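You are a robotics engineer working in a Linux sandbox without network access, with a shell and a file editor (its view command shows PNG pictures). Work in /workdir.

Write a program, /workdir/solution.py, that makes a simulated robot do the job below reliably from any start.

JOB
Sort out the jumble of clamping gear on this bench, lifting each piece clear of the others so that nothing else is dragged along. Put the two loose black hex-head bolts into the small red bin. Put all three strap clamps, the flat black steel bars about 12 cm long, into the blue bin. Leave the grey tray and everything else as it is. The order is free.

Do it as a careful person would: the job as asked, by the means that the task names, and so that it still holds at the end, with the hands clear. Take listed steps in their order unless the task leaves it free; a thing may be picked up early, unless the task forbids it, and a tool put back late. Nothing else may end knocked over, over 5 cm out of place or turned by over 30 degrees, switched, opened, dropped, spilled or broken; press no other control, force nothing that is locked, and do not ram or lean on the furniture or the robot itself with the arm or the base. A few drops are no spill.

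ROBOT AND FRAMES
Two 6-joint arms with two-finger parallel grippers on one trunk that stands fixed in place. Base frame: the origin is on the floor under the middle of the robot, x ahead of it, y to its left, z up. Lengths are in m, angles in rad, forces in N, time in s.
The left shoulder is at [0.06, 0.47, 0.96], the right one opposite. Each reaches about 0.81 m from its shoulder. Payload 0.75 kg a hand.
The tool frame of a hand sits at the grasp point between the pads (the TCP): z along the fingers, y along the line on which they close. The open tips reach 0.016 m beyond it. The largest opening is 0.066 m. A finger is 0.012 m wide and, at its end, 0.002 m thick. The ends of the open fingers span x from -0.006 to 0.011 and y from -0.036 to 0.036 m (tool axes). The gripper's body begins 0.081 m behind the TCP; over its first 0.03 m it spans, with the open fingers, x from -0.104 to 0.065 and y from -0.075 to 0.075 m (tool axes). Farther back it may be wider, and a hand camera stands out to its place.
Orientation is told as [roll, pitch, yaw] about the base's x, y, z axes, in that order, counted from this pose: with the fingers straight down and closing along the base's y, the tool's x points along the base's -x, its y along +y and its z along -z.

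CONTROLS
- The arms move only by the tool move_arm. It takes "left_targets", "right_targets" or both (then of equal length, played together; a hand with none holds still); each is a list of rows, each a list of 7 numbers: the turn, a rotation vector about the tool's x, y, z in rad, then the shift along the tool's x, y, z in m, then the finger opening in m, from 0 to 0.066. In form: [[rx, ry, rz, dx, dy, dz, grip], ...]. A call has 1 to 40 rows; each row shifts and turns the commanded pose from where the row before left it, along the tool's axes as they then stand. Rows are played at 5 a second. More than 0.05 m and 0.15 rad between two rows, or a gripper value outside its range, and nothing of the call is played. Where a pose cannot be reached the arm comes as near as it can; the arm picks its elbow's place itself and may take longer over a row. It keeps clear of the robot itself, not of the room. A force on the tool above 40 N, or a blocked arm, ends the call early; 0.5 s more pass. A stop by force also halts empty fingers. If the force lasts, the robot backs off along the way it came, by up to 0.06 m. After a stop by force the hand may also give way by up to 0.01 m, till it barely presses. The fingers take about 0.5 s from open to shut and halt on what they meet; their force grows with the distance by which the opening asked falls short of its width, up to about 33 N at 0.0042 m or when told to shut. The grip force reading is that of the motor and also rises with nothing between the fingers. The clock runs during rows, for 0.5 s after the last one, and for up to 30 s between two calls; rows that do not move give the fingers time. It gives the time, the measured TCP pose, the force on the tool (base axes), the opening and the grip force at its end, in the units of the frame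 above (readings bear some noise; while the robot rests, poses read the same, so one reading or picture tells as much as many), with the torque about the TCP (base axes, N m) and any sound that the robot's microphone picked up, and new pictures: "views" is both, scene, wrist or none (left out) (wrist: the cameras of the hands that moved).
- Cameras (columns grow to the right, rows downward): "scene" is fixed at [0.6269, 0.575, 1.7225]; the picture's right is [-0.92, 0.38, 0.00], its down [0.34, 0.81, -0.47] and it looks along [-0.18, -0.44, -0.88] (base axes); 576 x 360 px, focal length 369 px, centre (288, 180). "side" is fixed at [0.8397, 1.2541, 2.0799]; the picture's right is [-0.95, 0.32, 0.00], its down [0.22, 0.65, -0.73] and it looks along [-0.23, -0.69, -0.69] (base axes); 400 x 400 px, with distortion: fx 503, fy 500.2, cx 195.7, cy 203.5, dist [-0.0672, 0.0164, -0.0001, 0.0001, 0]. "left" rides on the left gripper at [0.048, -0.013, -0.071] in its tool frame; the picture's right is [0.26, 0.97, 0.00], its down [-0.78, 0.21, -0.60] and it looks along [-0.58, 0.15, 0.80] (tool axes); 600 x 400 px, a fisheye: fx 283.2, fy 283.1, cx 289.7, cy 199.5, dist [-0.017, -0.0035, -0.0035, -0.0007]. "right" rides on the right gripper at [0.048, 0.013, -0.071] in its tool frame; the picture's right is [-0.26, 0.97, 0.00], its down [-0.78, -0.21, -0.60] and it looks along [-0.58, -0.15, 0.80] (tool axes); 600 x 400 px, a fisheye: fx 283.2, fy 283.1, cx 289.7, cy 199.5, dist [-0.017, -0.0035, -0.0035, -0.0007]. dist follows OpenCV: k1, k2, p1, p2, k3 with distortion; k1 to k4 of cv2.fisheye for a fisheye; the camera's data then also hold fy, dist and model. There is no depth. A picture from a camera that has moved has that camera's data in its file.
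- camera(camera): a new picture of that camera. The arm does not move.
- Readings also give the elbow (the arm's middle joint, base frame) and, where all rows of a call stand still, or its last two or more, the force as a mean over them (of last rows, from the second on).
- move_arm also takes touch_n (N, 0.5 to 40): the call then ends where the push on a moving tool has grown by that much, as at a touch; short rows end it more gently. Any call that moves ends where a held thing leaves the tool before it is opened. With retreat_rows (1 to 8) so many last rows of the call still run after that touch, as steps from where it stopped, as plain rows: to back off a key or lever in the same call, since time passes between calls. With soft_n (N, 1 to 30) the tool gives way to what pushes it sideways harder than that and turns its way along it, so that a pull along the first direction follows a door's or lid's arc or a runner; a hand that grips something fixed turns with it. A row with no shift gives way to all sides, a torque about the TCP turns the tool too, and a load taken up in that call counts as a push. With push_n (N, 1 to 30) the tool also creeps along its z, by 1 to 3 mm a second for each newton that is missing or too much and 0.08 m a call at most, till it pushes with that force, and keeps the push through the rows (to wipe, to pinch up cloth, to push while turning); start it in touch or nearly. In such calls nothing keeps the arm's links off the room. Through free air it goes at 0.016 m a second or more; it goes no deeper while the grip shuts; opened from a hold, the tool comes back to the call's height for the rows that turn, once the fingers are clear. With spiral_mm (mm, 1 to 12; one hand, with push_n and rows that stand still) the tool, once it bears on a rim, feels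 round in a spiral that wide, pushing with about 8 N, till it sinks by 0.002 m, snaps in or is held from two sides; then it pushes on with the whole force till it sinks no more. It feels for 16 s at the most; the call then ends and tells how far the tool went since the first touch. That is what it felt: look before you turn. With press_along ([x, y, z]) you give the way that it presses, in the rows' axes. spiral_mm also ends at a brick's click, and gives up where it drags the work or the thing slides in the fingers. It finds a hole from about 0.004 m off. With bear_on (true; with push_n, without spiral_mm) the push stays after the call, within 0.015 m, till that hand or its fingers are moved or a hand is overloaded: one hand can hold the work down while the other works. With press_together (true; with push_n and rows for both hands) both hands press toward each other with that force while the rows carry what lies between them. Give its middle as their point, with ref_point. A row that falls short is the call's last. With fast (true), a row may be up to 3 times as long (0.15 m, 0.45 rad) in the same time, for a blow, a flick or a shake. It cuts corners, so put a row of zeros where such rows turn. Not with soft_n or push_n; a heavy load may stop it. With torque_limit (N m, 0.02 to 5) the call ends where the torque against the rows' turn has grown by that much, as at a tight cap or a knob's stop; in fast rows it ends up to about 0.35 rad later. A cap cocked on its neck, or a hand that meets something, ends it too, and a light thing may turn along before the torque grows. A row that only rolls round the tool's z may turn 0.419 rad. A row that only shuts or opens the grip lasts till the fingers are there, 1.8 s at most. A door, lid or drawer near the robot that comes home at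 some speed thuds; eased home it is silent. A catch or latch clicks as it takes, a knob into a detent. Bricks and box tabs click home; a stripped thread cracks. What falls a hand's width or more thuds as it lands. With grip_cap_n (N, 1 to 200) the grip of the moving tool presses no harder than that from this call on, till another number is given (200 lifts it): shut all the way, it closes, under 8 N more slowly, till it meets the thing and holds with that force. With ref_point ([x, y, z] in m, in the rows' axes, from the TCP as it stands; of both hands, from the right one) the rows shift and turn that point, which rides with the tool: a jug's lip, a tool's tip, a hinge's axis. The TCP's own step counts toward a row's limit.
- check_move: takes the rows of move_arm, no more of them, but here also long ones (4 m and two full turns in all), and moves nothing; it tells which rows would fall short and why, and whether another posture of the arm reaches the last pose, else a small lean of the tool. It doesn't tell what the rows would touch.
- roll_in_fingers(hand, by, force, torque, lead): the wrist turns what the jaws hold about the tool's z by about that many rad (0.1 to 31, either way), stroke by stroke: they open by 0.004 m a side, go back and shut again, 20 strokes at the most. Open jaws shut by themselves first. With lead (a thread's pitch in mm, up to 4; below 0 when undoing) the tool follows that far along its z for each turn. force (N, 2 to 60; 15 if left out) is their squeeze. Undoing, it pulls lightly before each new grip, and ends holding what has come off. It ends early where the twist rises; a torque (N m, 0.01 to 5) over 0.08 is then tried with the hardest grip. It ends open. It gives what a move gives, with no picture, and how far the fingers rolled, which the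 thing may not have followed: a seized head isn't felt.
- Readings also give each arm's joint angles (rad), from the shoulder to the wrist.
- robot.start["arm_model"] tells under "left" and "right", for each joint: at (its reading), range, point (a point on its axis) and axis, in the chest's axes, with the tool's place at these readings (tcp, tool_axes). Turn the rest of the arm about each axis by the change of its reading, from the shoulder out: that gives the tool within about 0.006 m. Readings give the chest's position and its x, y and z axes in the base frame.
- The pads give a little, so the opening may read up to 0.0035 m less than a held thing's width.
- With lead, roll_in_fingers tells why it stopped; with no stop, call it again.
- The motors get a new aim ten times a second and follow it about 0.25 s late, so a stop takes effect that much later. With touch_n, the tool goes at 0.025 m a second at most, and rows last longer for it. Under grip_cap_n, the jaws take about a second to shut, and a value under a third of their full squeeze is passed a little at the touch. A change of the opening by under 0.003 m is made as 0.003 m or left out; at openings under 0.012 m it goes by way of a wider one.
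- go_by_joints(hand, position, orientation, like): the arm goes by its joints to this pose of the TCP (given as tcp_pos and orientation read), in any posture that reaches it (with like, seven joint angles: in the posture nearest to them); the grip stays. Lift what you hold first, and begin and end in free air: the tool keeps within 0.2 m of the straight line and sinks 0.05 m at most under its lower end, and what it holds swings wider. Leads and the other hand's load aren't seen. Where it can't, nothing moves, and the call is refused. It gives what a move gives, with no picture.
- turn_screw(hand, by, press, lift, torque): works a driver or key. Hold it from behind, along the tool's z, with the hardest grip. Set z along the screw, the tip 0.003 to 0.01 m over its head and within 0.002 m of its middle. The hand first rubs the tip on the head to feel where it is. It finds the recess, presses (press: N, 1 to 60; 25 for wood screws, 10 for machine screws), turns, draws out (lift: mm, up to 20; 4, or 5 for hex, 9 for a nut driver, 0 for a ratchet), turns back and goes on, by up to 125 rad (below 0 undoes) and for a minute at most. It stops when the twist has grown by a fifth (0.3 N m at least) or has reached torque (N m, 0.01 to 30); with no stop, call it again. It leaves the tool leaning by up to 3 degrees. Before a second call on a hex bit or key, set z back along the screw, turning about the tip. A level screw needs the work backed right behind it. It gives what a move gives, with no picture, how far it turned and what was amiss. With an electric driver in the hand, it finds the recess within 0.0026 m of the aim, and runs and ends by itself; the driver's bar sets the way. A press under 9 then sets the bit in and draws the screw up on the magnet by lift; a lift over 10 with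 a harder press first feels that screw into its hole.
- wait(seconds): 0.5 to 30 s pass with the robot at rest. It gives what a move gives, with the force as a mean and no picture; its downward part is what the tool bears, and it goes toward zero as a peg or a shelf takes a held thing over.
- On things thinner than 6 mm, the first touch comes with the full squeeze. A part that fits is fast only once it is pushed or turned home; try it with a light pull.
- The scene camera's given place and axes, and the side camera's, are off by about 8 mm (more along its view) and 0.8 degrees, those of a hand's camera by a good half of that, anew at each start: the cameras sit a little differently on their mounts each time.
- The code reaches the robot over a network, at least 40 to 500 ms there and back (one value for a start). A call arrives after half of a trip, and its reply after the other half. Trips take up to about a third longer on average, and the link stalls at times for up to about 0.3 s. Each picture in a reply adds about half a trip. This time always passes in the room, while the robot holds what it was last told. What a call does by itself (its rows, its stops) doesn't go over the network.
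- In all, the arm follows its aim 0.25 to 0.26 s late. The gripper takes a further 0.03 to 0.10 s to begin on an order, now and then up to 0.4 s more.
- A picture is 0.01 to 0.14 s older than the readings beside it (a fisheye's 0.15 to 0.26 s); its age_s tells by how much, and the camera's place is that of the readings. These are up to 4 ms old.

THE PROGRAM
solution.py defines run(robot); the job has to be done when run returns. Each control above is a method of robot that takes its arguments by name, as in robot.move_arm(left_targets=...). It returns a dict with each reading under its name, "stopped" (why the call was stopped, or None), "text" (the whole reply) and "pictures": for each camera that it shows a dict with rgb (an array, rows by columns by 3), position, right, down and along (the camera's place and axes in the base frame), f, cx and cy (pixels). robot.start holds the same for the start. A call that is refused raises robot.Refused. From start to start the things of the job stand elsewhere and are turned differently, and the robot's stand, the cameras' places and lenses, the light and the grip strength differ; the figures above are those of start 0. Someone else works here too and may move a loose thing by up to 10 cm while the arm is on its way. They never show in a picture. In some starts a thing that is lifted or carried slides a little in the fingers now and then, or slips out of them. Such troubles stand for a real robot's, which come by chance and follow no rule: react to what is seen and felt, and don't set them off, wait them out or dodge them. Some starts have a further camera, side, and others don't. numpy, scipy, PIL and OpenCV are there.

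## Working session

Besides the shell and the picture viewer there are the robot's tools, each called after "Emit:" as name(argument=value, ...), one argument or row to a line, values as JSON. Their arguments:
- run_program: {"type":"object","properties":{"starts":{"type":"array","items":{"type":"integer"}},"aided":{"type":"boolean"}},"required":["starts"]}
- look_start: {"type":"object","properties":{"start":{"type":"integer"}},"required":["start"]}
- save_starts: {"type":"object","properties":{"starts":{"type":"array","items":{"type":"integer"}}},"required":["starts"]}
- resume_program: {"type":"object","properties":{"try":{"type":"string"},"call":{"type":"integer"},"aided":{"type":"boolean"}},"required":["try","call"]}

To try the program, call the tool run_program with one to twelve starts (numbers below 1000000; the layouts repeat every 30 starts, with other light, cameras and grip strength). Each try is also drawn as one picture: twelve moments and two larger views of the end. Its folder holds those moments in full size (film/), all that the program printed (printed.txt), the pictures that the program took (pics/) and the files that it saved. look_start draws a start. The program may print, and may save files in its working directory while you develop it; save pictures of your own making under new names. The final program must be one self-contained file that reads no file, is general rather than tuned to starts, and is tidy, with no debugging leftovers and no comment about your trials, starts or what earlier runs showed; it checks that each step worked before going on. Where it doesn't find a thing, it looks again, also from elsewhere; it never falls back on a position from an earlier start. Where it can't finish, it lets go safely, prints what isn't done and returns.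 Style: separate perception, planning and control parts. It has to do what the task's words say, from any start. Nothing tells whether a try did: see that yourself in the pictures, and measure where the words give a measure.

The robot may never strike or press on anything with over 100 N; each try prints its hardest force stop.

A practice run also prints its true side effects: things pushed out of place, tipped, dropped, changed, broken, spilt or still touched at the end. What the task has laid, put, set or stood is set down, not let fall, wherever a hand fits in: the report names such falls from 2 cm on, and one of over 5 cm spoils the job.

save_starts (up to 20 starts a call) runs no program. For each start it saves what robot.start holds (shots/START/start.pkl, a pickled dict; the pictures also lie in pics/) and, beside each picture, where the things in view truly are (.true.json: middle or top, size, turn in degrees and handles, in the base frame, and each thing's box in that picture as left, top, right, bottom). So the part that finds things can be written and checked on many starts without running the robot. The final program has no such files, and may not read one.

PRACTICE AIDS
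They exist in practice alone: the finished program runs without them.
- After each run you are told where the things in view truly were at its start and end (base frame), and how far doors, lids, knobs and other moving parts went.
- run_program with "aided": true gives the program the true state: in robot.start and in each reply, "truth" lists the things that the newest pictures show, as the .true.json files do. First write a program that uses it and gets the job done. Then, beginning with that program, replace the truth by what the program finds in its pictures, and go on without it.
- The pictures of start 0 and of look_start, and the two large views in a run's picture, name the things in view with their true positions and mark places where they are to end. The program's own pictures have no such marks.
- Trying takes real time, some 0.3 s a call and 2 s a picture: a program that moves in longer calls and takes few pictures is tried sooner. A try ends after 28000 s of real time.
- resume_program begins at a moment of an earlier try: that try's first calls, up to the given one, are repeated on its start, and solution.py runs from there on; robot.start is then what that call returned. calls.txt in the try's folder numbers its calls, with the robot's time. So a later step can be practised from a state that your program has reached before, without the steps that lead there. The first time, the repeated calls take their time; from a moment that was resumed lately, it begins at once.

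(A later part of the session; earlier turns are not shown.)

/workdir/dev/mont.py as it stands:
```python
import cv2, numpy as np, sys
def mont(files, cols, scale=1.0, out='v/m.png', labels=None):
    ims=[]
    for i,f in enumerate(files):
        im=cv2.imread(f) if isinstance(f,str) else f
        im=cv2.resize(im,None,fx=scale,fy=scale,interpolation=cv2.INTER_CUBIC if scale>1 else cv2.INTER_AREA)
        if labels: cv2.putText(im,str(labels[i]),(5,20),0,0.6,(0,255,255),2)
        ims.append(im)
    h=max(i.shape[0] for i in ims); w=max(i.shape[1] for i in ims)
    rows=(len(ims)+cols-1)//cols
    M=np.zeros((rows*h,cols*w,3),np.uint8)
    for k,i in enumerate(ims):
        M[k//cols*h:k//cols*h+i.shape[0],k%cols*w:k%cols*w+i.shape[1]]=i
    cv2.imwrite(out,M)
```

```bash
cd /workdir && cat src/65_plan.py src/70_control.py src/80_job.py dev/aid1.py
```

```text
# --------------------------------------------------------------------------------------
# Planning: routes, grasps and places
# --------------------------------------------------------------------------------------

CARRY_HEIGHTS = BENCH_TOP + np.array([0.084, 0.097, 0.112])  # of the lowest point of hand and load
HEIGHT_COSTS = np.array([0.9, 0.3, 0.0])
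CLUTTER_HEIGHT = BENCH_TOP + 0.08  # the other things on the bench stay below it
CEILING = BENCH_TOP + 0.4  # the tapping arm's bars run above it
BEST_SIGHT = unit(np.array([-0.32, 0.0, 0.95]))  # from a hand's camera, clear of the fingers
GRIP_POINT = np.array([0.003, 0.0, 0.009])
TIP_BEYOND_GRIP = 0.007
DRAWN_IN = np.array([0.42, 1.75])  # upper arm and elbow
FIRM_DEPTH = 0.013
RELEASE_PLAY = 0.011
HOPELESS = 15.0  # a plan of this cost is not tried
FINGER_POINTS = np.vstack([FINGER.corners[:2], np.linspace(*FINGER.corners[[2, 4]], 18), FINGER.points[::2]])


def finger_points(side, offsets):
    return (FINGER_POINTS + np.multiply.outer(offsets, [[0.0, 1.0, 0.0]])) * (1, side, 1)


def hand_points(opening, load=None):
    """Points on the hand's edges, and on those of a load given in the tool's frame."""
    parts = [HAND.points, HAND.corners, finger_points(1, opening / 2), finger_points(-1, opening / 2)]
    if load is not None:
        spine = np.linspace(load.shape.low, load.shape.high, 14) * (1, 0, 0)
        parts.append(carry(load.pose, np.vstack([load.shape.corners, load.shape.points[::2], spine])))
    return np.vstack(parts)


def lowest(poses, points):
    return (poses[..., 2, :3] @ points.T).min(-1) + poses[..., 2, 3]


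def crowding(points, obstacles):
    """A cost for each cloud of points: 0 in the open, 1 at a touch, steep beyond."""
    cost, flat = np.zeros(points.shape[:-2]), points.reshape(-1, 3)
    columns = np.ascontiguousarray(flat.T)
    for thing in obstacles:
        bulk, margin = thing.shape.bulk, thing.shape.margin
        corners = carry(thing.pose, bulk.corners).T
        near = ((columns > corners.min(1, keepdims=True) - margin)
                & (columns < corners.max(1, keepdims=True) + margin)).all(0)
        gaps = np.full(len(flat), margin)
        gaps[near] = bulk.distance(carry(inverse(thing.pose), flat[near]), margin)
        gap = gaps.reshape(points.shape[:-1]).min(-1)
        cost += ((1 - gap / margin) ** 2 - 1500 * np.minimum(gap, 0)) * margin / 0.008
    return cost


def dense(corners, step=0.07):
    """A path of joint angles through corners, in small steps."""
    parts = [np.linspace(a, b, int(np.abs(b - a).max() / step) + 2)[1:]
             for a, b in zip(corners, corners[1:])]
    return np.vstack([corners[0]] + parts)


def plumb_path(arm, poses, heights, least_upper=-np.inf):
    """Joint angles at heights straight above tool poses."""
    above = shifted(poses[..., None, :, :], np.multiply.outer(heights, UP))
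    return arm.with_upper_arm(arm.joints(above), least_upper)


def least_upper_for(shape, joints):
    """The shoulder can hold and lower a heavy load at a distance, but it cannot raise it."""
    return joints[..., UPPER] if shape.heavy else -np.inf


def plan_route(arm, start, goal, opening, obstacles, load=None):
    """The cost and path of the best way between two postures, above all that is on the bench."""
    points = hand_points(opening, load)
    reaches = [None, start[1:3], goal[1:3]] + ([] if load and load.shape.heavy else [DRAWN_IN])
    best = (np.inf, None)
    for rank, reach in enumerate(reaches):
        if best[0] < 0.15 * rank:
            break
        between = [] if reach is None else [np.r_[end[0], reach, end[3:]] for end in (start, goal)]
        path = dense([start, *between, goal])
        layers = path[:, None].repeat(len(CARRY_HEIGHTS), 1)
        for _ in range(3):
            layers = arm.raised(layers, np.maximum(CARRY_HEIGHTS - lowest(arm.tool_pose(layers), points), 0))
        costs = HEIGHT_COSTS + arm.strain(layers) + crowding(carry(arm.tool_pose(layers), points[::3]), obstacles)
        path = layers[np.arange(len(path)), minimum_filter1d(costs.argmin(1), 3)]
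        path = dense(arm.stepped(dense([start, *path, goal])))
        cost = crowding(carry(arm.tool_pose(path), points), obstacles).max() + 0.15 * rank
        if cost < best[0] and arm.leeway(path).min() > min(arm.leeway(start), 0) - 0.02:
            best = cost, path
    return best


def upright_frame(pose):
    """A frame at a lying piece: x along it, y across the faces to grip, z up."""
    along = pose[:3, 0]
    side = min(pose[:3, 1:3].T, key=lambda axis: abs(axis[2]))
    side = side * np.copysign(1, np.cross(along, side)[2])
    return make_pose(pose[:3, 3], np.c_[along, side, np.cross(along, side)])


class Grasp:
    """One way to take a piece. pose is that of the open hand in the piece's frame.

    A shallow grasp beside a wall serves only to ease the piece out, along the tool's y.
    """

    def __init__(self, cost, shut_pose, width, depth, plays, load):
        self.cost, self.width, self.depth, self.load = cost, width, depth, load
        self.ease_out = (depth < FIRM_DEPTH) * np.sign(plays[0] - plays[1]) * 0.017
        plays = np.minimum(plays, plays.min() + 0.004)
        self.pose = shut_pose @ make_pose((0, (plays[0] - plays[1]) / 2, 0))
        self.opening = width + plays.sum()


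def grasp_options(arm, piece, obstacles):
    """Grasps that the arm reaches and can lift from, best first."""
    frame = upright_frame(piece.pose)
    lie = inverse(frame) @ piece.pose
    waist, bottom = carry(lie, piece.shape.waist), lowest(lie, piece.shape.corners)
    width, top = np.ptp(waist[:, 1]), waist[:, 2].max()
    deepest = max(top - 0.021, bottom + 0.0025)
    tips = [deepest] + [z for z in top - (0.016, 0.01) if z > deepest + 0.003]
    steep = 0.24 if piece.shape.heavy else 0.4  # a flat face, unlike a shank, tips under a sideways lean
    flip, pitch, roll, tip, station = np.array(list(itertools.product(
        (0, np.pi), np.linspace(-0.77, 0.77, 15), np.linspace(-steep, steep, 5), tips,
        (-0.015, 0, 0.015) if piece.shape.heavy else [0]))).T
    centres = waist.mean(0) * (1, 1, 0) + np.c_[station, 0 * tip, tip + TIP_BEYOND_GRIP]
    square = about(2, flip) @ FINGERS_DOWN @ about(1, pitch)
    held, shut = (make_pose(centres, axes) @ make_pose(-GRIP_POINT)
                  for axes in (square, about(0, roll) @ square))
    poses = frame @ shut
    joints = arm.joints(poses)
    lifts = plumb_path(arm, poses, [0.025, 0.05], least_upper_for(piece.shape, joints[:, None]))
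    costs = (0.8 * pitch ** 2 + 0.7 * (roll / steep) ** 2 + 130 * (tip - deepest) + 70 * np.abs(station)
             + arm.strain(joints) + arm.strain(lifts).max(-1))
    kept = np.flatnonzero(np.isfinite(costs))
    poses, costs, held, lifts = poses[kept], costs[kept], held[kept], lifts[kept]

    plays, chosen = np.array([0.004, 0.006, 0.009, 0.012]), []
    for side in (1, -1):
        points = carry(poses[:, None], finger_points(side, width / 2 + plays))
        grounded = np.maximum(frame[2, 3] + bottom + 0.001 - points[..., 2].min(-1), 0)
        tightness = (crowding(points, obstacles).cumsum(-1) + 2 * (1 - plays / plays[-1]) ** 2
                     + (grounded / 0.004) ** 2)
        chosen.append(plays[tightness.argmin(-1)])
        costs = costs + tightness.min(-1)
    body = carry(np.concatenate([poses[:, None], arm.tool_pose(lifts[:, -1:])], 1), HAND.points)
    costs = costs + crowding(body, obstacles + [piece]).max(-1) + low_body_cost(poses)
    return [Grasp(costs[i], inverse(piece.pose) @ poses[i], width, top - tip[kept[i]], np.array(chosen)[:, i],
                  Thing(piece.name, piece.shape, inverse(held[i]) @ lie))
            for i in np.argsort(costs)[:200]]


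def low_body_cost(poses):
    return (np.maximum(CLUTTER_HEIGHT - lowest(poses, HAND.corners), 0) / 0.035) ** 2


def lanes_in(bin_shape, size):
    """Where pieces of a size can lie side by side in a bin, with room for the fingers.

    Each row holds: pattern, lane, x, y, yaw. The lanes of one pattern fit beside each other.
    """
    inner, rows = 2 * (bin_shape.half - WALL), []
    pitch, border = size[1] + 0.016, size[1] / 2 + 0.026
    for pattern, (way, count, skew) in enumerate(itertools.product((0, 1), (2, 3, 4), np.linspace(-0.34, 0.34, 5))):
        slack = (inner[1 - way] - (count - 1) * pitch - 2 * border) / (count + 1)
        if not -0.002 < slack < 0.016:
            continue
        free = (inner[way] - size[0]) / 2 - 0.006
        for lane, along, flip in itertools.product(
                range(count), np.linspace(-free, free, 1 + 2 * round(free / 0.025)), (0, np.pi)):
            across = (lane - (count - 1) / 2) * (pitch + slack)
            rows.append((pattern, lane, *np.roll((along, across), way), way * np.pi / 2 + flip + skew))
    return np.array(rows)


def place_options(arm, start, load, width, target, obstacles, to_follow, floor):
    """Costs and ways down for the places of a load in a bin, with room for pieces to follow."""
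    piece_pose = arm.tool_pose(start) @ load.pose
    lie = inverse(upright_frame(piece_pose)) @ piece_pose
    corners = carry(lie, load.shape.corners)
    foot = np.r_[(corners.min(0) + corners.max(0))[:2] / 2, corners[:, 2].min()]
    lanes = lanes_in(target.shape, np.ptp(corners, axis=0)).repeat(6, 0)
    lean, slant = np.resize(list(itertools.product((0.0, 0.13, 0.26), (0, 1))), (len(lanes), 2)).T
    spots = target.pose @ make_pose(np.c_[lanes[:, 2:4], 0 * lean], about(2, lanes[:, 4]))
    outward = spots[:, :3, 3] - arm.shoulder
    poses = nudged(spots @ make_pose(-foot) @ lie @ inverse(load.pose),
                   np.c_[0 * outward, lean[:, None] * unit(np.cross(outward, UP))])

    # A slanted way enters over the pattern's nearest spot and shifts across under the rim.
    nearest = np.where(lanes[:, :1] == lanes[:, 0], np.linalg.norm(outward, axis=1), np.inf).argmin(1)
    entry = slant[:, None] * (outward[nearest] - outward)
    poses = shifted(poses[:, None], entry[:, None] * np.array([[1.0], [0.7], [0.0], [0.0]]))
    levels = np.maximum(CARRY_HEIGHTS[0] - np.array([0.0, 0.017, 0.034, 1.0]), floor)
    least, load_points = least_upper_for(load.shape, start), carry(load.pose, load.shape.corners)
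    reached = poses
    for _ in range(3):
        poses = shifted(poses, np.multiply.outer(levels - lowest(reached, load_points), UP))
        ways = arm.with_upper_arm(arm.joints(poses), least)
        reached = arm.tool_pose(ways)
    lying = reached[:, -1] @ load.pose @ inverse(lie)
    fall = lying[:, 2, 3] + foot[2] - floor
    costs = (arm.strain(ways).max(-1) + (fall / 0.012) ** 2 + 12 * (1 - lying[:, 2, 2])
             + 0.3 * slant + 0.05 * np.abs(ways[:, 0] - start).sum(-1) + low_body_cost(reached[:, -1]))
    costs[np.ptp(ways, axis=1).max(-1) > 1.0] = np.inf
    points, kept = hand_points(width + RELEASE_PLAY / 2, load), costs < min(costs.min() + 4, HOPELESS)
    rough = np.full(len(lanes), np.inf)
    rough[kept] = costs[kept] + crowding(carry(reached[kept, ::3], points[::6]), obstacles).max(-1)
    keys, lane_of = np.unique(lanes[:, :2], axis=0, return_inverse=True)
    order = np.argsort(rough)[:kept.sum()]
    kept = np.concatenate([order[lane_of[order] == lane][:3] for lane in range(len(keys))])
    costs = costs[kept] + crowding(carry(reached[kept], points), obstacles).max(-1)

    lane_costs = np.array([costs[lane_of[kept] == lane].min(initial=8.0) for lane in range(len(keys))])
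    for lane, key in enumerate(keys):
        others = sorted(lane_costs[(keys[:, 0] == key[0]) & (keys[:, 1] != key[1])])
        costs[lane_of[kept] == lane] += 0.5 * sum((others + [8.0] * to_follow)[:to_follow])
    return costs, ways[kept]


def plan_carry(arm, start, load, width, target, obstacles, to_follow):
    """The cost, the route and the way down that bring a load into its bin, or None.

    Only where the bin's floor has no room is the load laid on what is there already.
    """
    tops = [carry(thing.pose, thing.shape.corners)[:, 2].max() + 0.002
            for thing in obstacles if thing.shape is load.shape and lies_in(thing, target)]
    for storey, floor in enumerate([BENCH_TOP + FLOOR] + sorted(tops)[-1:]):
        costs, ways = place_options(arm, start, load, width, target, obstacles, to_follow, floor)
        best = (HOPELESS, None, None)
        for i in np.argsort(costs)[:8]:
            if costs[i] < best[0] - 1.5:
                cost, route = plan_route(arm, start, ways[i, 0], width, obstacles, load)
                best = min(best, (cost + costs[i], route, ways[i]), key=lambda plan: plan[0])
        if best[1] is not None:
            return best[0] + storey * HOPELESS, *best[1:]
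    return None


def plan_grasp(arm, now, piece, target, obstacles, to_follow):
    """The grasp that serves best for the whole way of a piece into its bin, or None."""
    best, tried = (np.inf, None), []
    for grasp in grasp_options(arm, piece, obstacles):
        if grasp.cost > min(best[0], HOPELESS) or best[0] < grasp.cost + 0.35 * len(tried) < HOPELESS:
            break
        if any(np.less(gap_between(grasp.load.pose, other), (0.012, 0.05)).all() for other in tried):
            continue
        tried.append(grasp.load.pose)
        pose = piece.pose @ grasp.pose
        joints = arm.joints(pose)
        lifted = plumb_path(arm, pose, [0.05], least_upper_for(piece.shape, joints))[0]
        plan = plan_carry(arm, lifted, grasp.load, grasp.width, target, obstacles, to_follow)
        if plan is not None:
            cost = grasp.cost + plan[0] + 0.05 * np.abs(joints - now).sum()
            best = min(best, (cost, grasp), key=lambda option: option[0])
    return best[1]


def plan_look(arm, now, camera, spots, obstacles, earlier):
    """A route to a posture from which the camera sees most of the spots anew, or None."""
    centre = spots.mean(0)
    bearing = np.arctan2(*(centre - arm.shoulder)[1::-1])
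    swing, pitch, spin, distance = np.array(list(itertools.product(
        (-0.5, 0.0, 0.5), (0.0, 0.25, 0.5, 0.75), (-0.8, -0.4, 0.0, 0.4, 0.8), (0.19, 0.24, 0.3, 0.4)))).T
    axes = about(2, bearing + swing) @ about(1, -pitch) @ about(2, spin) @ FINGERS_DOWN
    poses = make_pose(centre, axes) @ make_pose(-camera.mount[:3, 3] - distance[:, None] * BEST_SIGHT)
    joints, points, eyes = arm.joints(poses), hand_points(FULL_OPENING), poses @ camera.mount
    shown = camera.view.shows(camera.view.pixels(carry(inverse(eyes), spots))).mean(1)
    costs = (arm.strain(joints) + crowding(carry(poses, points[::3]), obstacles) + 5 * (1 - shown)
             + 5 * distance + 2 * pitch ** 2 + 0.05 * np.abs(joints - now).sum(-1))
    for eye in earlier:
        costs += 3 * np.exp(-((eyes[:, :3, 3] - eye) ** 2).sum(1) / 0.08 ** 2)
    heights = carry(poses, points)[..., 2]
    costs[(heights.min(1) < CARRY_HEIGHTS[1]) | (heights.max(1) > CEILING)] = np.inf
    for i in np.argsort(costs)[:6]:
        if costs[i] < HOPELESS:
            cost, route = plan_route(arm, now, joints[i], FULL_OPENING, obstacles)
            if cost < HOPELESS / 2:
                return route
    return None
# --------------------------------------------------------------------------------------
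# Control
# --------------------------------------------------------------------------------------

BRISK, GENTLE = 0.03, 0.007  # the tool's way in one row
JOINT_PACE = np.array([0.045, 0.035, 0.06, 0.1, 0.1, 0.12])
JOINT_STIFFNESS = np.array([np.inf, 265.0, 227.0, 78.0, 37.0, 10.0])
JOINT_FRICTION = np.array([0.0025, 0.01, 0.008, 0.004, 0.005, 0.004])  # as the lag that it causes
FOLLOW_RATE = 0.6  # the share of the way to its aim that a joint covers in one row
CLAMP_WEIGHT = 6.4
MOST_ROWS = 40


class Setback(Exception):
    """A step did not work."""


class Hand:
    """Moves one soft arm along paths of joint angles, aiming ahead by what it will lag."""

    def __init__(self, robot, side):
        self.robot, self.side = robot, side
        self.arm, self.motors = ArmModel(robot.start, side), ArmModel(robot.start, side)
        self.opening, self.load = FULL_OPENING, None
        self.take_readings(robot.start)
        self.aim_at_reading()

    @property
    def pose(self):
        return nudged(self.reading, self.arm.offset)

    @property
    def is_empty(self):
        return self.width < 0.008

    def take_readings(self, reply):
        axes = Rotation.from_euler("xyz", reply[self.side + "_orientation"]).as_matrix()
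        self.reading = make_pose(reply[self.side + "_tcp_pos"], axes @ FINGERS_DOWN)
        self.joints = self.motors.joints(self.reading)
        self.width = reply[self.side + "_gripper_width"]

    def aim_at_reading(self):
        self.aim, self.heading, self.bias = self.joints, np.zeros(6), np.zeros(6)

    def picture(self):
        return self.robot.camera(camera=self.side)["pictures"][self.side]

    def lag(self, joints):
        """How far the joints come to rest from their aim, by the way in which each last moved."""
        poses = self.motors.tool_pose(joints + np.vstack([np.zeros(6), 1e-3 * np.eye(6)]))
        falling, rising = -JOINT_FRICTION, JOINT_FRICTION.copy()
        palm = carry(poses[0], -0.1 * UP[None])[0]
        rising[UPPER] = 0.06 * np.linalg.norm((palm - self.motors.shoulder)[:2])
        lag = (falling * (1 + self.heading) + rising * (1 - self.heading)) / 2 + self.bias
        if self.load and self.load.shape.heavy:
            levers = (poses[1:, 2, 3] - poses[0, 2, 3]) / 1e-3
            lag -= 0.6 * CLAMP_WEIGHT * levers / JOINT_STIFFNESS
        return lag

    def paced(self, path, pace):
        """The postures to pass, one a row."""
        path = dense([self.joints, *path])
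        ways = np.linalg.norm(np.diff(self.motors.tool_pose(path)[:, :3, 3], axis=0), axis=1)
        spans = np.maximum((np.abs(np.diff(path, axis=0)) / JOINT_PACE).max(1), ways / pace)
        times = np.r_[0, np.cumsum(spans)]
        ticks = np.linspace(0, times[-1], int(times[-1]) + 2)
        return self.arm.stepped(np.stack([np.interp(ticks, times, angles) for angles in path.T], 1))

    def follow(self, path, pace=BRISK, may_touch=False):
        """Moves along the path and tells by how much the tool misses its end."""
        postures, trailing, rows = self.paced(path, pace), self.joints, []
        for before, joints in zip(postures, [*postures[1:], postures[-1]]):
            motion, step = FOLLOW_RATE * (joints - trailing), np.abs(joints - before)
            trailing = trailing + motion
            self.heading = np.clip(self.heading + motion / 8e-4, -1, 1)
            for resting, moving in ((UPPER, ELBOW), (ELBOW, UPPER)):
                if joints[ELBOW] < STRETCHED + 0.1 and step[resting] < 0.03 * step[moving] > 3e-4:
                    self.heading[resting], trailing[resting] = 0.3 * self.heading[moving], joints[resting]
            rows += self.rows_to(joints - self.lag(joints))
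        self.play(rows)
        if not may_touch:
            gain = 0.5 * min(self.joints[ELBOW] / STRETCHED, 1) ** 2
            self.bias = np.clip(self.bias + gain * np.clip(self.joints - postures[-1], -0.02, 0.02), -0.05, 0.05)
        return self.reading[:3, 3] - self.motors.tool_pose(postures[-1])[:3, 3]

    def rows_to(self, aim):
        shift, angle = gap_between(*self.motors.tool_pose(np.array([self.aim, aim])))
        count = int(max(shift / 0.04, angle / 0.14)) + 1
        poses, self.aim = self.motors.tool_pose(np.linspace(self.aim, aim, count + 1)), aim
        return [np.r_[turn_vector(step[:3, :3]), step[:3, 3]] for step in inverse(poses[:-1]) @ poses[1:]]

    def grip(self, opening):
        self.opening = min(opening, FULL_OPENING)
        self.play(np.zeros((3, 6)))

    def play(self, rows):
        for first in range(0, len(rows), MOST_ROWS):
            targets = [[*map(float, row), float(self.opening)] for row in rows[first:first + MOST_ROWS]]
            reply = self.robot.move_arm(**{self.side + "_targets": targets})
            self.take_readings(reply)
            if reply["stopped"] or "out of reach" in reply["text"]:
                self.aim_at_reading()
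                raise Setback(reply["stopped"] or "out of reach")
            if self.load and self.is_empty:
                raise Setback(f"the {self.load.name} slipped out")
# --------------------------------------------------------------------------------------
# The job
# --------------------------------------------------------------------------------------

class Worker:
    """One arm with its camera, and the steps that it can take."""

    def __init__(self, robot, side, scene):
        self.hand, self.scene = Hand(robot, side), scene
        self.arm = self.hand.arm
        picture = robot.start["pictures"][side]
        self.camera = HandCamera(side, picture, self.hand.reading, self.hand.width)
        self.look(picture=picture)

    def look(self, watched=(), picture=None):
        hand = self.hand
        self.arm.offset = self.scene.see_from_hand(
            self.camera, picture or hand.picture(), hand.reading, hand.width, hand.load, watched)

    def travel(self, joints):
        cost, route = plan_route(self.arm, self.hand.joints, joints, self.hand.opening, self.scene.obstacles())
        if cost < HOPELESS:
            self.hand.follow(route)
        return cost < HOPELESS

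    def view(self, spots, earlier):
        route = plan_look(self.arm, self.hand.joints, self.camera, spots, self.scene.obstacles(), earlier)
        if route is not None:
            self.hand.opening = FULL_OPENING
            self.hand.follow(route)
            earlier.append((self.hand.pose @ self.camera.mount)[:3, 3])
        return route is not None

    def park(self):
        outward = -0.15 * np.sign(self.arm.shoulder[1])
        self.travel(self.arm.with_wrist(outward, *DRAWN_IN - (0.0, 0.25), FINGERS_DOWN))

    def rise(self, heights, pose=None, may_touch=False):
        """Moves through heights above a pose, or above where the hand is."""
        hand = self.hand
        least = least_upper_for(hand.load.shape, hand.joints) if hand.load else -np.inf
        path = plumb_path(self.arm, hand.pose if pose is None else pose, heights, least)
        return hand.follow(path, GENTLE, may_touch)

    def take(self, piece, grasp):
        hand, arm, planned_for = self.hand, self.arm, piece.pose
        tips = lowest(piece.pose @ grasp.pose, hand_points(grasp.opening))
        hover = carry(piece.pose, piece.shape.corners)[:, 2].max() + 0.015 - tips
        hand.opening = FULL_OPENING
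        if not self.travel(plumb_path(arm, piece.pose @ grasp.pose, [CARRY_HEIGHTS[0] - tips])[0]):
            return False
        self.look([piece])
        hand.opening = grasp.opening
        self.rise([hover], piece.pose @ grasp.pose)
        self.look([piece])
        miss = self.rise(np.linspace(hover - 0.008, 0, 3), piece.pose @ grasp.pose, may_touch=True)
        self.look()
        hand.grip(0.0)
        assert abs(hand.width - grasp.width) < .003
        hand.load = grasp.load
        self.scene.things.remove(piece)
        return True

    def set_down(self, piece, pose):
        hand = self.hand
        for height in np.arange(0.003, -0.03, -0.004):
            if self.rise([height], pose, may_touch=True)[2] > 0.0045:
                break
        self.rise([0.0], may_touch=True)
        pose = hand.pose @ hand.load.pose
        self.scene.add(piece, make_pose([*pose[:2, 3], piece.pose[2, 3]], about(2, np.arctan2(pose[1, 0], pose[0, 0]))), level_spread(0.003, 0.05))
        hand.grip(hand.width + RELEASE_PLAY)
        hand.load = None

    def ease_out(self, piece, grasp):
        pose = shifted(self.hand.pose, grasp.ease_out * unit(self.hand.pose[:3, 1] * (1, 1, 0)))
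        self.rise([0.008])
        self.look()
        self.rise([0.008], pose)
        self.look()
        self.set_down(piece, pose)
        self.rise(np.linspace(0.01, 0.04, 3))

    def deliver(self, piece, target, to_follow):
        hand, arm = self.hand, self.arm
        self.rise(np.linspace(0.01, 0.05, 5))
        for _ in range(7):
            self.look([target])
            assert hand.width > .01
            plan = plan_carry(arm, hand.joints, hand.load, hand.width, target, self.scene.obstacles(), to_follow)
            if plan is None:
                return False
            _, route, way = plan
            if np.less(gap_between(hand.pose, arm.tool_pose(way[0])), (0.015, 0.15)).all():
                break
            poses = arm.tool_pose(route)
            outside = (np.abs(carry(inverse(target.pose) @ poses @ hand.load.pose, piece.shape.corners)[..., :2])
                       - target.shape.half).max(-1).min(-1)
            gate = np.argmax(outside < 0.025)
            hand.follow(route[:gate] if gap_between(poses[0], poses[gate])[0] > 0.07 else route)
        hand.follow(way[1:-1], GENTLE)
        self.set_down(piece, arm.tool_pose(way[-1]))
        hand.follow(way[-2::-1], 2 * GENTLE)
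        hand.grip(FULL_OPENING)
        self.look([piece])
        return True
import pickle,time
LOG=[]; OUT=open('out.txt','w')
def P(*a): print(*a,file=OUT,flush=True)
I=lambda v:(np.asarray(v)*1e3).round().astype(int)
_f=Hand.follow
def follow(s,path,pace=BRISK,may_touch=False):
    q0=s.joints
    try: m=_f(s,path,pace,may_touch)
    except Stopped as e: P('STOP',e,s.joints.round(2)); raise
    P(' ',s.side[0],'t%.0f'%s.t,'dq',I(path[-1]-q0),'e',I(s.joints-path[-1]),'b',I(s.bias),'mm',I(m),'F',s.F,'w',s.width); return m
Hand.follow=follow
_t=Hand.take_readings
CTRL=[]
_r=Hand.rows_to
def rt(s,aim): CTRL.append((s.side,'aim',aim,s.heading.copy())); return _r(s,aim)
Hand.rows_to=rt
def tr(s,r): _t(s,r); CTRL.append((s.side,'read',s.joints,bool(s.load and s.load.shape.heavy))); s.F=round(np.linalg.norm(r[s.side+'_contact_force'])); s.t=r['t']
Hand.take_readings=tr
def pic(s):
    s.reply=r=s.robot.camera(camera=s.side); return r['pictures'][s.side]
Hand.picture=pic
_l=Worker.look
def look(s,watched=(),picture=None):
    _l(s,watched,picture); v=s.scene.view; h=s.hand; r=getattr(h,'reply',h.robot.start)
    sup=[(t.name[:5],len(x),round(float(x.mean()),2)) for t in s.scene.things for x in [outline_of(v,t,s.scene.things).match(1.5).hits()] if len(x)>10]
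    P('look',len(LOG),I(h.pose[:3,3]),I(s.arm.offset),' '.join('%s:%d:%.2f'%x for x in sup))
    if h.load:
        t=min((t for t in r['truth'] if 'strap' in t['name'] or 'bolt' in t['name']),key=lambda t:np.linalg.norm(t['centre']-h.pose[:3,3])); P('   held',I(t['centre']),t['yaw'],t['tilt'],t['foot_top_z'],'mine',I((h.pose@h.load.pose)[:3,3]),I(lowest(h.pose@h.load.pose,h.load.shape.corners)))
    LOG.append(dict(pic=r['pictures'][h.side],truth=r['truth'],pose=h.pose,mount=s.camera.mount,width=h.width,reading=h.reading,side=h.side,load=h.load and (h.load.name,h.load.pose),things=[(t.name,t.pose) for t in s.scene.things]))
Worker.look=look
def run(robot):
    try: run2(robot)
    except Exception as e: import traceback; P(traceback.format_exc())
    finally: pickle.dump(LOG,open('log.pkl','wb')); pickle.dump(CTRL,open('ctrl.pkl','wb'))
def run2(robot):
    scene=Scene(); T=true_things(robot.start['truth'])
    for t in T: scene.add(t,t.pose,level_spread(.001,.005))
    L,R=(Worker(robot,s,scene) for s in ('left','right'))
    R.park()
    for w,shape,bs in ((L,CLAMP,BLUE_BIN),(R,BOLT,RED_BIN)):
        tray=scene.all(TRAY)[0]; w.view(carry(tray.pose,box(np.linspace(-.11,.11,6),np.linspace(-.07,.07,4),[.02])),[]); w.look()
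        target=scene.all(bs)[0]
        Ps=sorted(scene.all(shape),key=lambda t:-np.linalg.norm(t.pose[:3,3]-w.arm.shoulder))
        for k,p in enumerate(Ps):
            n=len(Ps)-1-k
            for j in range(2):
                g=plan_grasp(w.arm,w.hand.joints,p,target,scene.obstacles(p),n)
                P('PIECE',p.name,I(p.pose[:3,3]),g and ('%.1f'%g.cost,I([g.opening,g.depth,g.ease_out]),I(carry(g.pose,GRIP_POINT[None])[0]),(p.pose@g.pose)[2,:2].round(2)))
                assert w.take(p,g)
                if g.ease_out and j==0: w.ease_out(p,g)
                else: break
            assert w.deliver(p,target,n)
        w.park()
```

```bash
cd /workdir && ls runs runs/009_start30 && ls runs/009_start30/pics | head -20 && head -12 runs/009_start30/calls.txt && df -h . | tail -1 && du -sh runs && cat dev/tools.py dev/truthmodels.py dev/t9.py dev/build.sh
```

```text
runs:
003_start0
004_start0
005_start0
006_start0
007_start18
007_start38
007_start48
007_start8
008_start0
009_start27
009_start30
009_start8

runs/009_start30:
calls.txt
ctrl.pkl
film
film.png
log.pkl
out.txt
pics
printed.txt
solution.py
000_left.json
000_left.png
000_right.json
000_right.png
000_scene.json
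000_scene.png
000_side.json
000_side.png
004_left.json
004_left.png
007_left.json
007_left.png
009_left.json
009_left.png
012_left.json
012_left.png
015_left.json
015_left.png
018_left.json
018_left.png
1 6.1 s move_arm
2 9.4 s move_arm
3 9.7 s camera
4 15.3 s move_arm
5 15.5 s camera
6 18.0 s move_arm
7 18.2 s camera
8 20.8 s move_arm
9 21.0 s camera
10 23.0 s move_arm
11 25.5 s move_arm
12 25.8 s camera
/dev/vda        252G  2.0G   80G   3% /
259M	runs
import sys; sys.path.insert(0,'/workdir/dev')
from mont import *; from truth import *; from sol import *
def true_pose(t):
    n=t['name']; c=np.array(t['centre']); R=turn([0,0,np.radians(t.get('yaw',0))])
    if 'tray' in n: return TRAY,make_pose([*c[:2],BENCH_TOP],R)
    if n=='reject bin': return RED_BIN,make_pose([*c[:2],BENCH_TOP],R@turn([0,0,np.pi/2]))
    if n=='parts bin': return BLUE_BIN,make_pose([*c[:2],BENCH_TOP],R@turn([0,0,np.pi/2]))
    if 'strap' in n: return CLAMP,make_pose(c+R@[.0025,0,-.0025],R@turn([0,0,np.pi]))
    if 'bolt' in n: return BOLT,make_pose(c+R@[-.007,0,-.0003],R@turn([0,.08,0]))
    return None,None
def true_things(T):
    out=[]
    for t in T:
        sh,p=true_pose(t)
        if sh is not None: out.append(Thing(t['name'],sh,p))
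        if sh is TRAY:
            c=p[:3,3]
            out.append(Thing('beam',BEAM,make_pose(c+[.385,.39,0],turn([0,0,np.arctan2(-.487,-.276)]))@make_pose([.6,0,0])))
    return out
def draw(view,things,k=1.5,blockers=None):
    im=cv2.resize(view.rgb[...,::-1],None,fx=k,fy=k,interpolation=cv2.INTER_CUBIC)
    cs,_=cv2.findContours(view.clear.astype(np.uint8),cv2.RETR_LIST,cv2.CHAIN_APPROX_SIMPLE)
    cv2.polylines(im,[((c+.5)*k).astype(np.int32) for c in cs],True,(255,255,0),1)
    for t in things:
        o=outline_of(view,t,blockers or things).match(1.5)
        for p,h in zip(o.pixels,o.hits()): cv2.circle(im,tuple(((p+.5)*k-.5).round().astype(int)),1,(0,255,0) if h>.5 else (255,0,255),-1)
    return im
def read_pose(r,side): return make_pose(r[side+'_tcp_pos'],Rotation.from_euler('xyz',r[side+'_orientation']).as_matrix()@FINGERS_DOWN)
SH={'report tray':TRAY,'reject bin':RED_BIN,'parts bin':BLUE_BIN,'strap clamp':CLAMP,'long hex bolt':BOLT,'tapping arm':BEAM,'beam':BEAM,'tray':TRAY,'red bin':RED_BIN,'blue bin':BLUE_BIN,'bolt':BOLT}
def logview(e):
    v=View(e['pic']); v.pose=e['pose']@e['mount']; m=inverse(e['mount'])
    v.clear=v.lens_area&~v.cover(finger_shape(e['width']).solids,m,4)
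    if e['load']: v.clear&=~v.cover(SH[e['load'][0]].solids,m@e['load'][1],6)
    return v,[Thing(n,SH[n],p) for n,p in e['things'] if n not in('bench','beam')]
def log(name): return pickle.load(open(f'/workdir/runs/{name}/log.pkl','rb'))
I=lambda v:(np.asarray(v)*1e3).round().astype(int)
np.set_printoptions(linewidth=200,suppress=True,precision=3)
def regview(s,c):
    pose,m=pickle.load(open('/workdir/dev/reg.pkl','rb'))[s,c]; v=View(start(s)['pictures'][c]); v.pose=pose
    if v.fisheye: v.clear=v.lens_area&~v.cover(finger_shape(.0659).solids,inverse(m),4)
    return v
def crop(v,T,k=4,size=(400,300),blockers=None):
    im=draw(v,T,k,blockers); c=v.pixels(carry(inverse(v.pose),T[0].pose[None,:3,3]))[0]*k
    return cv2.getRectSubPix(im,size,(float(c[0]),float(c[1])))
def true_pose(t):
    n=t['name']; c=np.array(t['centre']); R=turn([0,0,np.radians(t.get('yaw',0))])
    if 'tray' in n: return TRAY,make_pose([*c[:2],BENCH_TOP],R)
    if n=='reject bin': return RED_BIN,make_pose([*c[:2],BENCH_TOP],R@turn([0,0,np.pi/2]))
    if n=='parts bin': return BLUE_BIN,make_pose([*c[:2],BENCH_TOP],R@turn([0,0,np.pi/2]))
    if 'strap' in n: return CLAMP,make_pose(c+R@[.0025,0,-.0025],R@turn([0,0,np.pi]))
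    if 'bolt' in n: return BOLT,make_pose(c+R@[-.007,0,-.0003],R@turn([0,.08,0]))
    return None,None
def true_things(T):
    out=[]
    for t in T:
        sh,p=true_pose(t)
        if sh is not None: out.append(Thing(t['name'],sh,p))
        if sh is TRAY:
            c=p[:3,3]
            out.append(Thing('beam',BEAM,make_pose(c+[.385,.39,0],turn([0,0,np.arctan2(-.487,-.276)]))@make_pose([.6,0,0])))
    return out
from tools import *
import time
def begin(d,names):
    cams=[HandCamera(c,d['pictures'][c],read_pose(d,c),d[c+'_gripper_width']) if c in('left','right') else Camera(c,d['pictures'][c]) for c in names]
    S=Scene(cams); S.find_fixtures(); return S
def errors(S,A):
    T={t.shape:t.pose for t in A}; K=[t for t in S.containers if t.pose is not None]
    a,b=np.array([t.pose[:2,3] for t in K])@[1,1j],np.array([T[t.shape][:2,3] for t in K])@[1,1j]
    ang=np.angle(((b-b.mean())*np.conj(a-a.mean())).sum()); sh=b.mean()-a.mean()*np.exp(1j*ang); G=make_pose([sh.real,sh.imag,0],about(2,ang)); out=[]
    for t in S.fixtures:
        if t.pose is None: out.append(.999); continue
        p=G@t.pose
        if t is not S.beam: p=facing(p,T[t.shape])
        out.append(np.linalg.norm(carry(p,t.shape.corners)-carry(T[t.shape],t.shape.corners),axis=1).max())
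    return G,I(out),int(1e3*abs(a.mean()-b.mean()))
if __name__=='__main__':
  names=sys.argv[1].split(','); E=[]
  for s in map(int,sys.argv[2:] or range(70)):
    t0=time.time(); S=begin(start(s),names); G,e,g=errors(S,true_things(truth(s))); sup=[min(S.support(t,c.view) for t in S.known(S.beam)) for c in S.cameras[-2:]]
    E.append([*e,g,*(100*np.array(S.dbg+sup)),time.time()-t0])
    if e[0]>15 or e[1:].max()>6 or min(sup)<.6: print(s,np.array(E[-1]).astype(int),flush=True)
  print(np.percentile(E,[0,50,90,100],axis=0).astype(int))
#!/bin/bash
# build.sh OUT [extra files]
cd /workdir; out=$1; shift
python3 - "$out" "$@" <<'P'
import sys,glob
parts=[open(f).read().strip('\n') for f in sorted(glob.glob('src/*.py'))+sys.argv[2:]]
open(sys.argv[1],'w').write('\n\n\n'.join(parts)+'\n')
P
```

```bash
cd /workdir && cut -c1-150 runs/009_start27/out.txt | sed -n 48,100p
```

```text
   held [408 201 891] 172.0 9 [0.862, 0.921] mine [404 200 888] 861
  l t80 dq [  -9    0  117   35 -183   21] e [-1  4 -8 -5  6  1] b [-2 -1  3 -1 -4  2] mm [ 0 -2  1] F 7 w 0.0196
  l t82 dq [   1    0  151   -1 -247   34] e [  1   5 -11  -5  11   8] b [-2 -1  3 -1 -4  2] mm [ 0 -1  1] F 5 w 0.0196
  l t83 dq [ -1   0  16   4 -25  -6] e [-1 -1 -5  1  5 -4] b [-2 -1  3 -1 -4  2] mm [ 1 -1  2] F 5 w 0.0196
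  l t84 dq [  1   1  18  -2 -28   7] e [ 1  0 -8 -6  9  3] b [-2 -1  3 -1 -4  2] mm [ 1 -1  3] F 15 w 0.0196
  l t86 dq [ -1   8  10   5 -18  -2] e [  2  -7 -10  -7  17   2] b [-2 -1  3 -1 -4  2] mm [ 1 -1  6] F 14 w 0.0196
  l t87 dq [0 0 0 0 0 0] e [ 0 -1  0  0  0  0] b [-2 -1  3 -1 -4  2] mm [0 0 0] F 7 w 0.0196
  l t90 dq [  -3   -8 -269   12  443  -65] e [-1 -2  1  0 -2 -1] b [-2 -2  3 -1 -5  1] mm [ 0 -1  1] F 9 w 0.0308
look 17 [414 200 900] [  2   5   3   2  34 -41] strap:20:0.82 parts:177:0.72 repor:54:0.81 bench:31:0.73 strap:96:0.76 strap:60:0.65
PIECE strap clamp [422  97 796] ('4.1', array([32, 10, 17]), array([ 0, -2, 17]), array([ 0.43, -0.  ]))
  l t103 dq [-370 -155  386  664 -829 2317] e [-1  0  1  5  4 -6] b [-3 -2  4  2 -3 -2] mm [0 1 0] F 18 w 0.0656
look 18 [418  99 870] [  5   8   0  57  25 -22] long :50:0.88 strap:60:0.77 parts:43:0.61 repor:148:0.82 bench:38:0.75 strap:44:0.74 strap:19:0.70
  l t105 dq [   9   15   59   -4 -125  -22] e [ 0  2 -2 -3  5 -8] b [-3 -1  3  0  0 -5] mm [-1  0 -1] F 6 w 0.0316
look 19 [415  96 846] [  5   8  -1  56  20 -23] long :53:0.86 strap:60:0.77 parts:18:0.55 repor:125:0.84 bench:28:0.80 strap:17:0.83 strap:17:0.59
  l t107 dq [  2  48  15  33 -58 -35] e [  0 -12   1   7   2  -5] b [-3 -1  3  0  0 -5] mm [ 1 -1  6] F 11 w 0.032
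look 20 [417  95 827] [  5   9  -1  57  20 -22] long :52:0.84 strap:57:0.77 parts:15:0.48 repor:109:0.84 bench:14:0.75
  l t111 dq [  0   0 -41 -46  69  62] e [ 2  4  1  5 -7 -7] b [-2  1  4  3 -4 -9] mm [ 1  0 -2] F 18 w 0.0196
look 21 [418  96 832] [  5   9  -1  57  20 -22] long :52:0.85 parts:18:0.57 repor:98:0.84 bench:11:0.76 strap:12:0.58
   held [424  97 805] 180.0 2 [0.783, 0.826] mine [424  96 808] 790
  l t113 dq [-21  20 -37  15  -8 -35] e [-3  5 -8  4  6 -4] b [ -4   3   0   4  -1 -11] mm [ 0 -1  0] F 16 w 0.0196
look 22 [418  77 834] [  5   9  -1  57  17 -22] long :54:0.87 parts:17:0.73 repor:107:0.86 bench:20:0.86
   held [425  78 807] 180.0 1 [0.786, 0.827] mine [425  77 810] 791
  l t114 dq [  3   4  10  -2 -15  -1] e [  3   0   1 -11  -3   8] b [ -4   3   0   4  -1 -11] mm [ 0  0 -1] F 4 w 0.0196
  l t116 dq [ -3   8   1  16  -5 -15] e [ 1 -2 -2 -8  4 10] b [ -4   3   0   4  -1 -11] mm [0 0 1] F 3 w 0.0196
  l t117 dq [ -1   9   4  13 -12 -17] e [  0 -10   0  -5   3  11] b [ -4   3   0   4  -1 -11] mm [ 0 -1  5] F 5 w 0.0196
  l t118 dq [0 0 0 0 0 0] e [ 0  1 -2  0  3  1] b [ -4   3   0   4  -1 -11] mm [0 0 0] F 6 w 0.0196
  l t122 dq [  0 -70 -28 -51  84  72] e [ 0 -3  2 -2 -4  2] b [-4  2  1  3 -3 -9] mm [ 0 -1  1] F 10 w 0.0308
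PIECE strap clamp [425  78 796] ('0.2', array([41, 21,  0]), array([ 0, -2,  6]), array([0.22, 0.  ]))
  l t125 dq [  77   54 -190 -329  218  305] e [ 1 -4  7 -6 -3 11] b [-3  0  4  0 -4 -4] mm [-1  1  0] F 6 w 0.0656
look 23 [416  75 875] [  2   7  -1  46  27 -35] rejec:19:0.68 long :55:0.90 parts:18:0.68 repor:157:0.84 bench:19:0.92 strap:18:0.76 strap:16:0.57 str
  l t127 dq [ -1  45  16  33 -55 -46] e [ 1 -2 -1 -4  1  9] b [-2 -1  4 -2 -4  0] mm [0 0 1] F 6 w 0.0408
look 24 [420  77 849] [  2   7  -1  46  29 -35] rejec:11:0.40 long :54:0.88 parts:17:0.65 repor:129:0.82 bench:11:0.93 strap:13:0.58 strap:53:0.84
  l t130 dq [ -2  62  28  19 -87 -33] e [-1 -1 -6  3  8 -2] b [-2 -1  4 -2 -4  0] mm [1 0 2] F 6 w 0.0408
look 25 [421  76 813] [  2   8  -1  48  29 -34] long :53:0.86 repor:84:0.78 strap:49:0.88
  l t134 dq [   0    0 -193  -38  304   75] e [-3  4 -3  1  2 -8] b [-4  1  2 -1 -3 -4] mm [-1 -1 -1] F 23 w 0.0196
look 26 [420  75 862] [  2   7   0  44  32 -35] long :21:0.86 long :55:0.89 parts:33:0.69 repor:88:0.83 strap:21:0.72 strap:19:0.56
   held [423  77 848] 180.0 7 [0.823, 0.874] mine [424  77 847] 825
  l t145 dq [  472     0  -108  -243   403 -2287] e [  4 -12   7 -10  -3   2] b [-1 -5  6 -7 -4 -3] mm [0 0 4] F 4 w 0.0196
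look 27 [496 258 902] [  0   4   2  16  29 -37] parts:54:0.88 bench:44:0.68 strap:38:0.70 strap:51:0.74
   held [491 260 887] -19.0 3 [0.864, 0.91] mine [490 260 888] 867
  l t148 dq [-25   0  30  30 132 -26] e [ 0  2 14  3  3  2] b [-2 -4 13 -5 -3 -2] mm [-4  2 -4] F 17 w 0.0196
look 28 [460 269 900] [  0   3   3  13  33 -36] parts:68:0.86 repor:15:0.18 bench:23:0.54 strap:19:0.87 strap:64:0.60
   held [455 272 887] -19.0 13 [0.854, 0.92] mine [452 272 887] 856
  l t150 dq [  -1    0   99    2 -169    4] e [-1  1  1  0 -4  7] b [-2 -3 14 -5 -5  2] mm [ 0 -1 -1] F 16 w 0.0196
  l t152 dq [   1    0  155   -1 -254    0] e [ 0  3 -8 -4  2  3] b [-2 -3 14 -5 -5  2] mm [ 1 -2  0] F 13 w 0.0196
  l t154 dq [  0   0  16   4 -18  -3] e [  1   0 -11  -1   6  -2] b [-2 -3 14 -5 -5  2] mm [ 3 -1  3] F 10 w 0.0196
  l t155 dq [ -1   4  19   1 -21   2] e [  1  -3 -11   1   7   0] b [-2 -3 14 -5 -5  2] mm [ 3 -1  4] F 9 w 0.0196
  l t156 dq [ -1  10  13  -1 -16   0] e [  1 -10 -14   1  16   0] b [-2 -3 14 -5 -5  2] mm [ 3 -1  8] F 14 w 0.0196
  l t158 dq [0 0 0 0 0 0] e [ 0 -1  1 -3  0  1] b [-2 -3 14 -5 -5  2] mm [ 0 -1  0] F 19 w 0.0196
  l t162 dq [   1   -5 -272    3  449  -15] e [ 0 -2 -9  2 -1 -3] b [-2 -4  9 -4 -6  0] mm [ 3 -1  3] F 7 w 0.0308
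look 29 [467 267 909] [  0   4   3   9  32 -34] parts:135:0.89 repor:16:0.33 bench:62:0.70 strap:90:0.43 strap:59:0.67 strap:60:0.72
  l t167 dq [ 310 -462  600   25 -514   25] e [ 6  6  3 -7 -1 13] b [ 0 -2 11 -7 -6  7] mm [-1  1 -3] F 17 w 0.0656
  r t174 dq [ 798  159 -238  -86 -191  302] e [ 1  2 -5 -9 -2  7] b [ 1  1  2  4 -5 -1] mm [2 1 1] F 12 w 0.066
```

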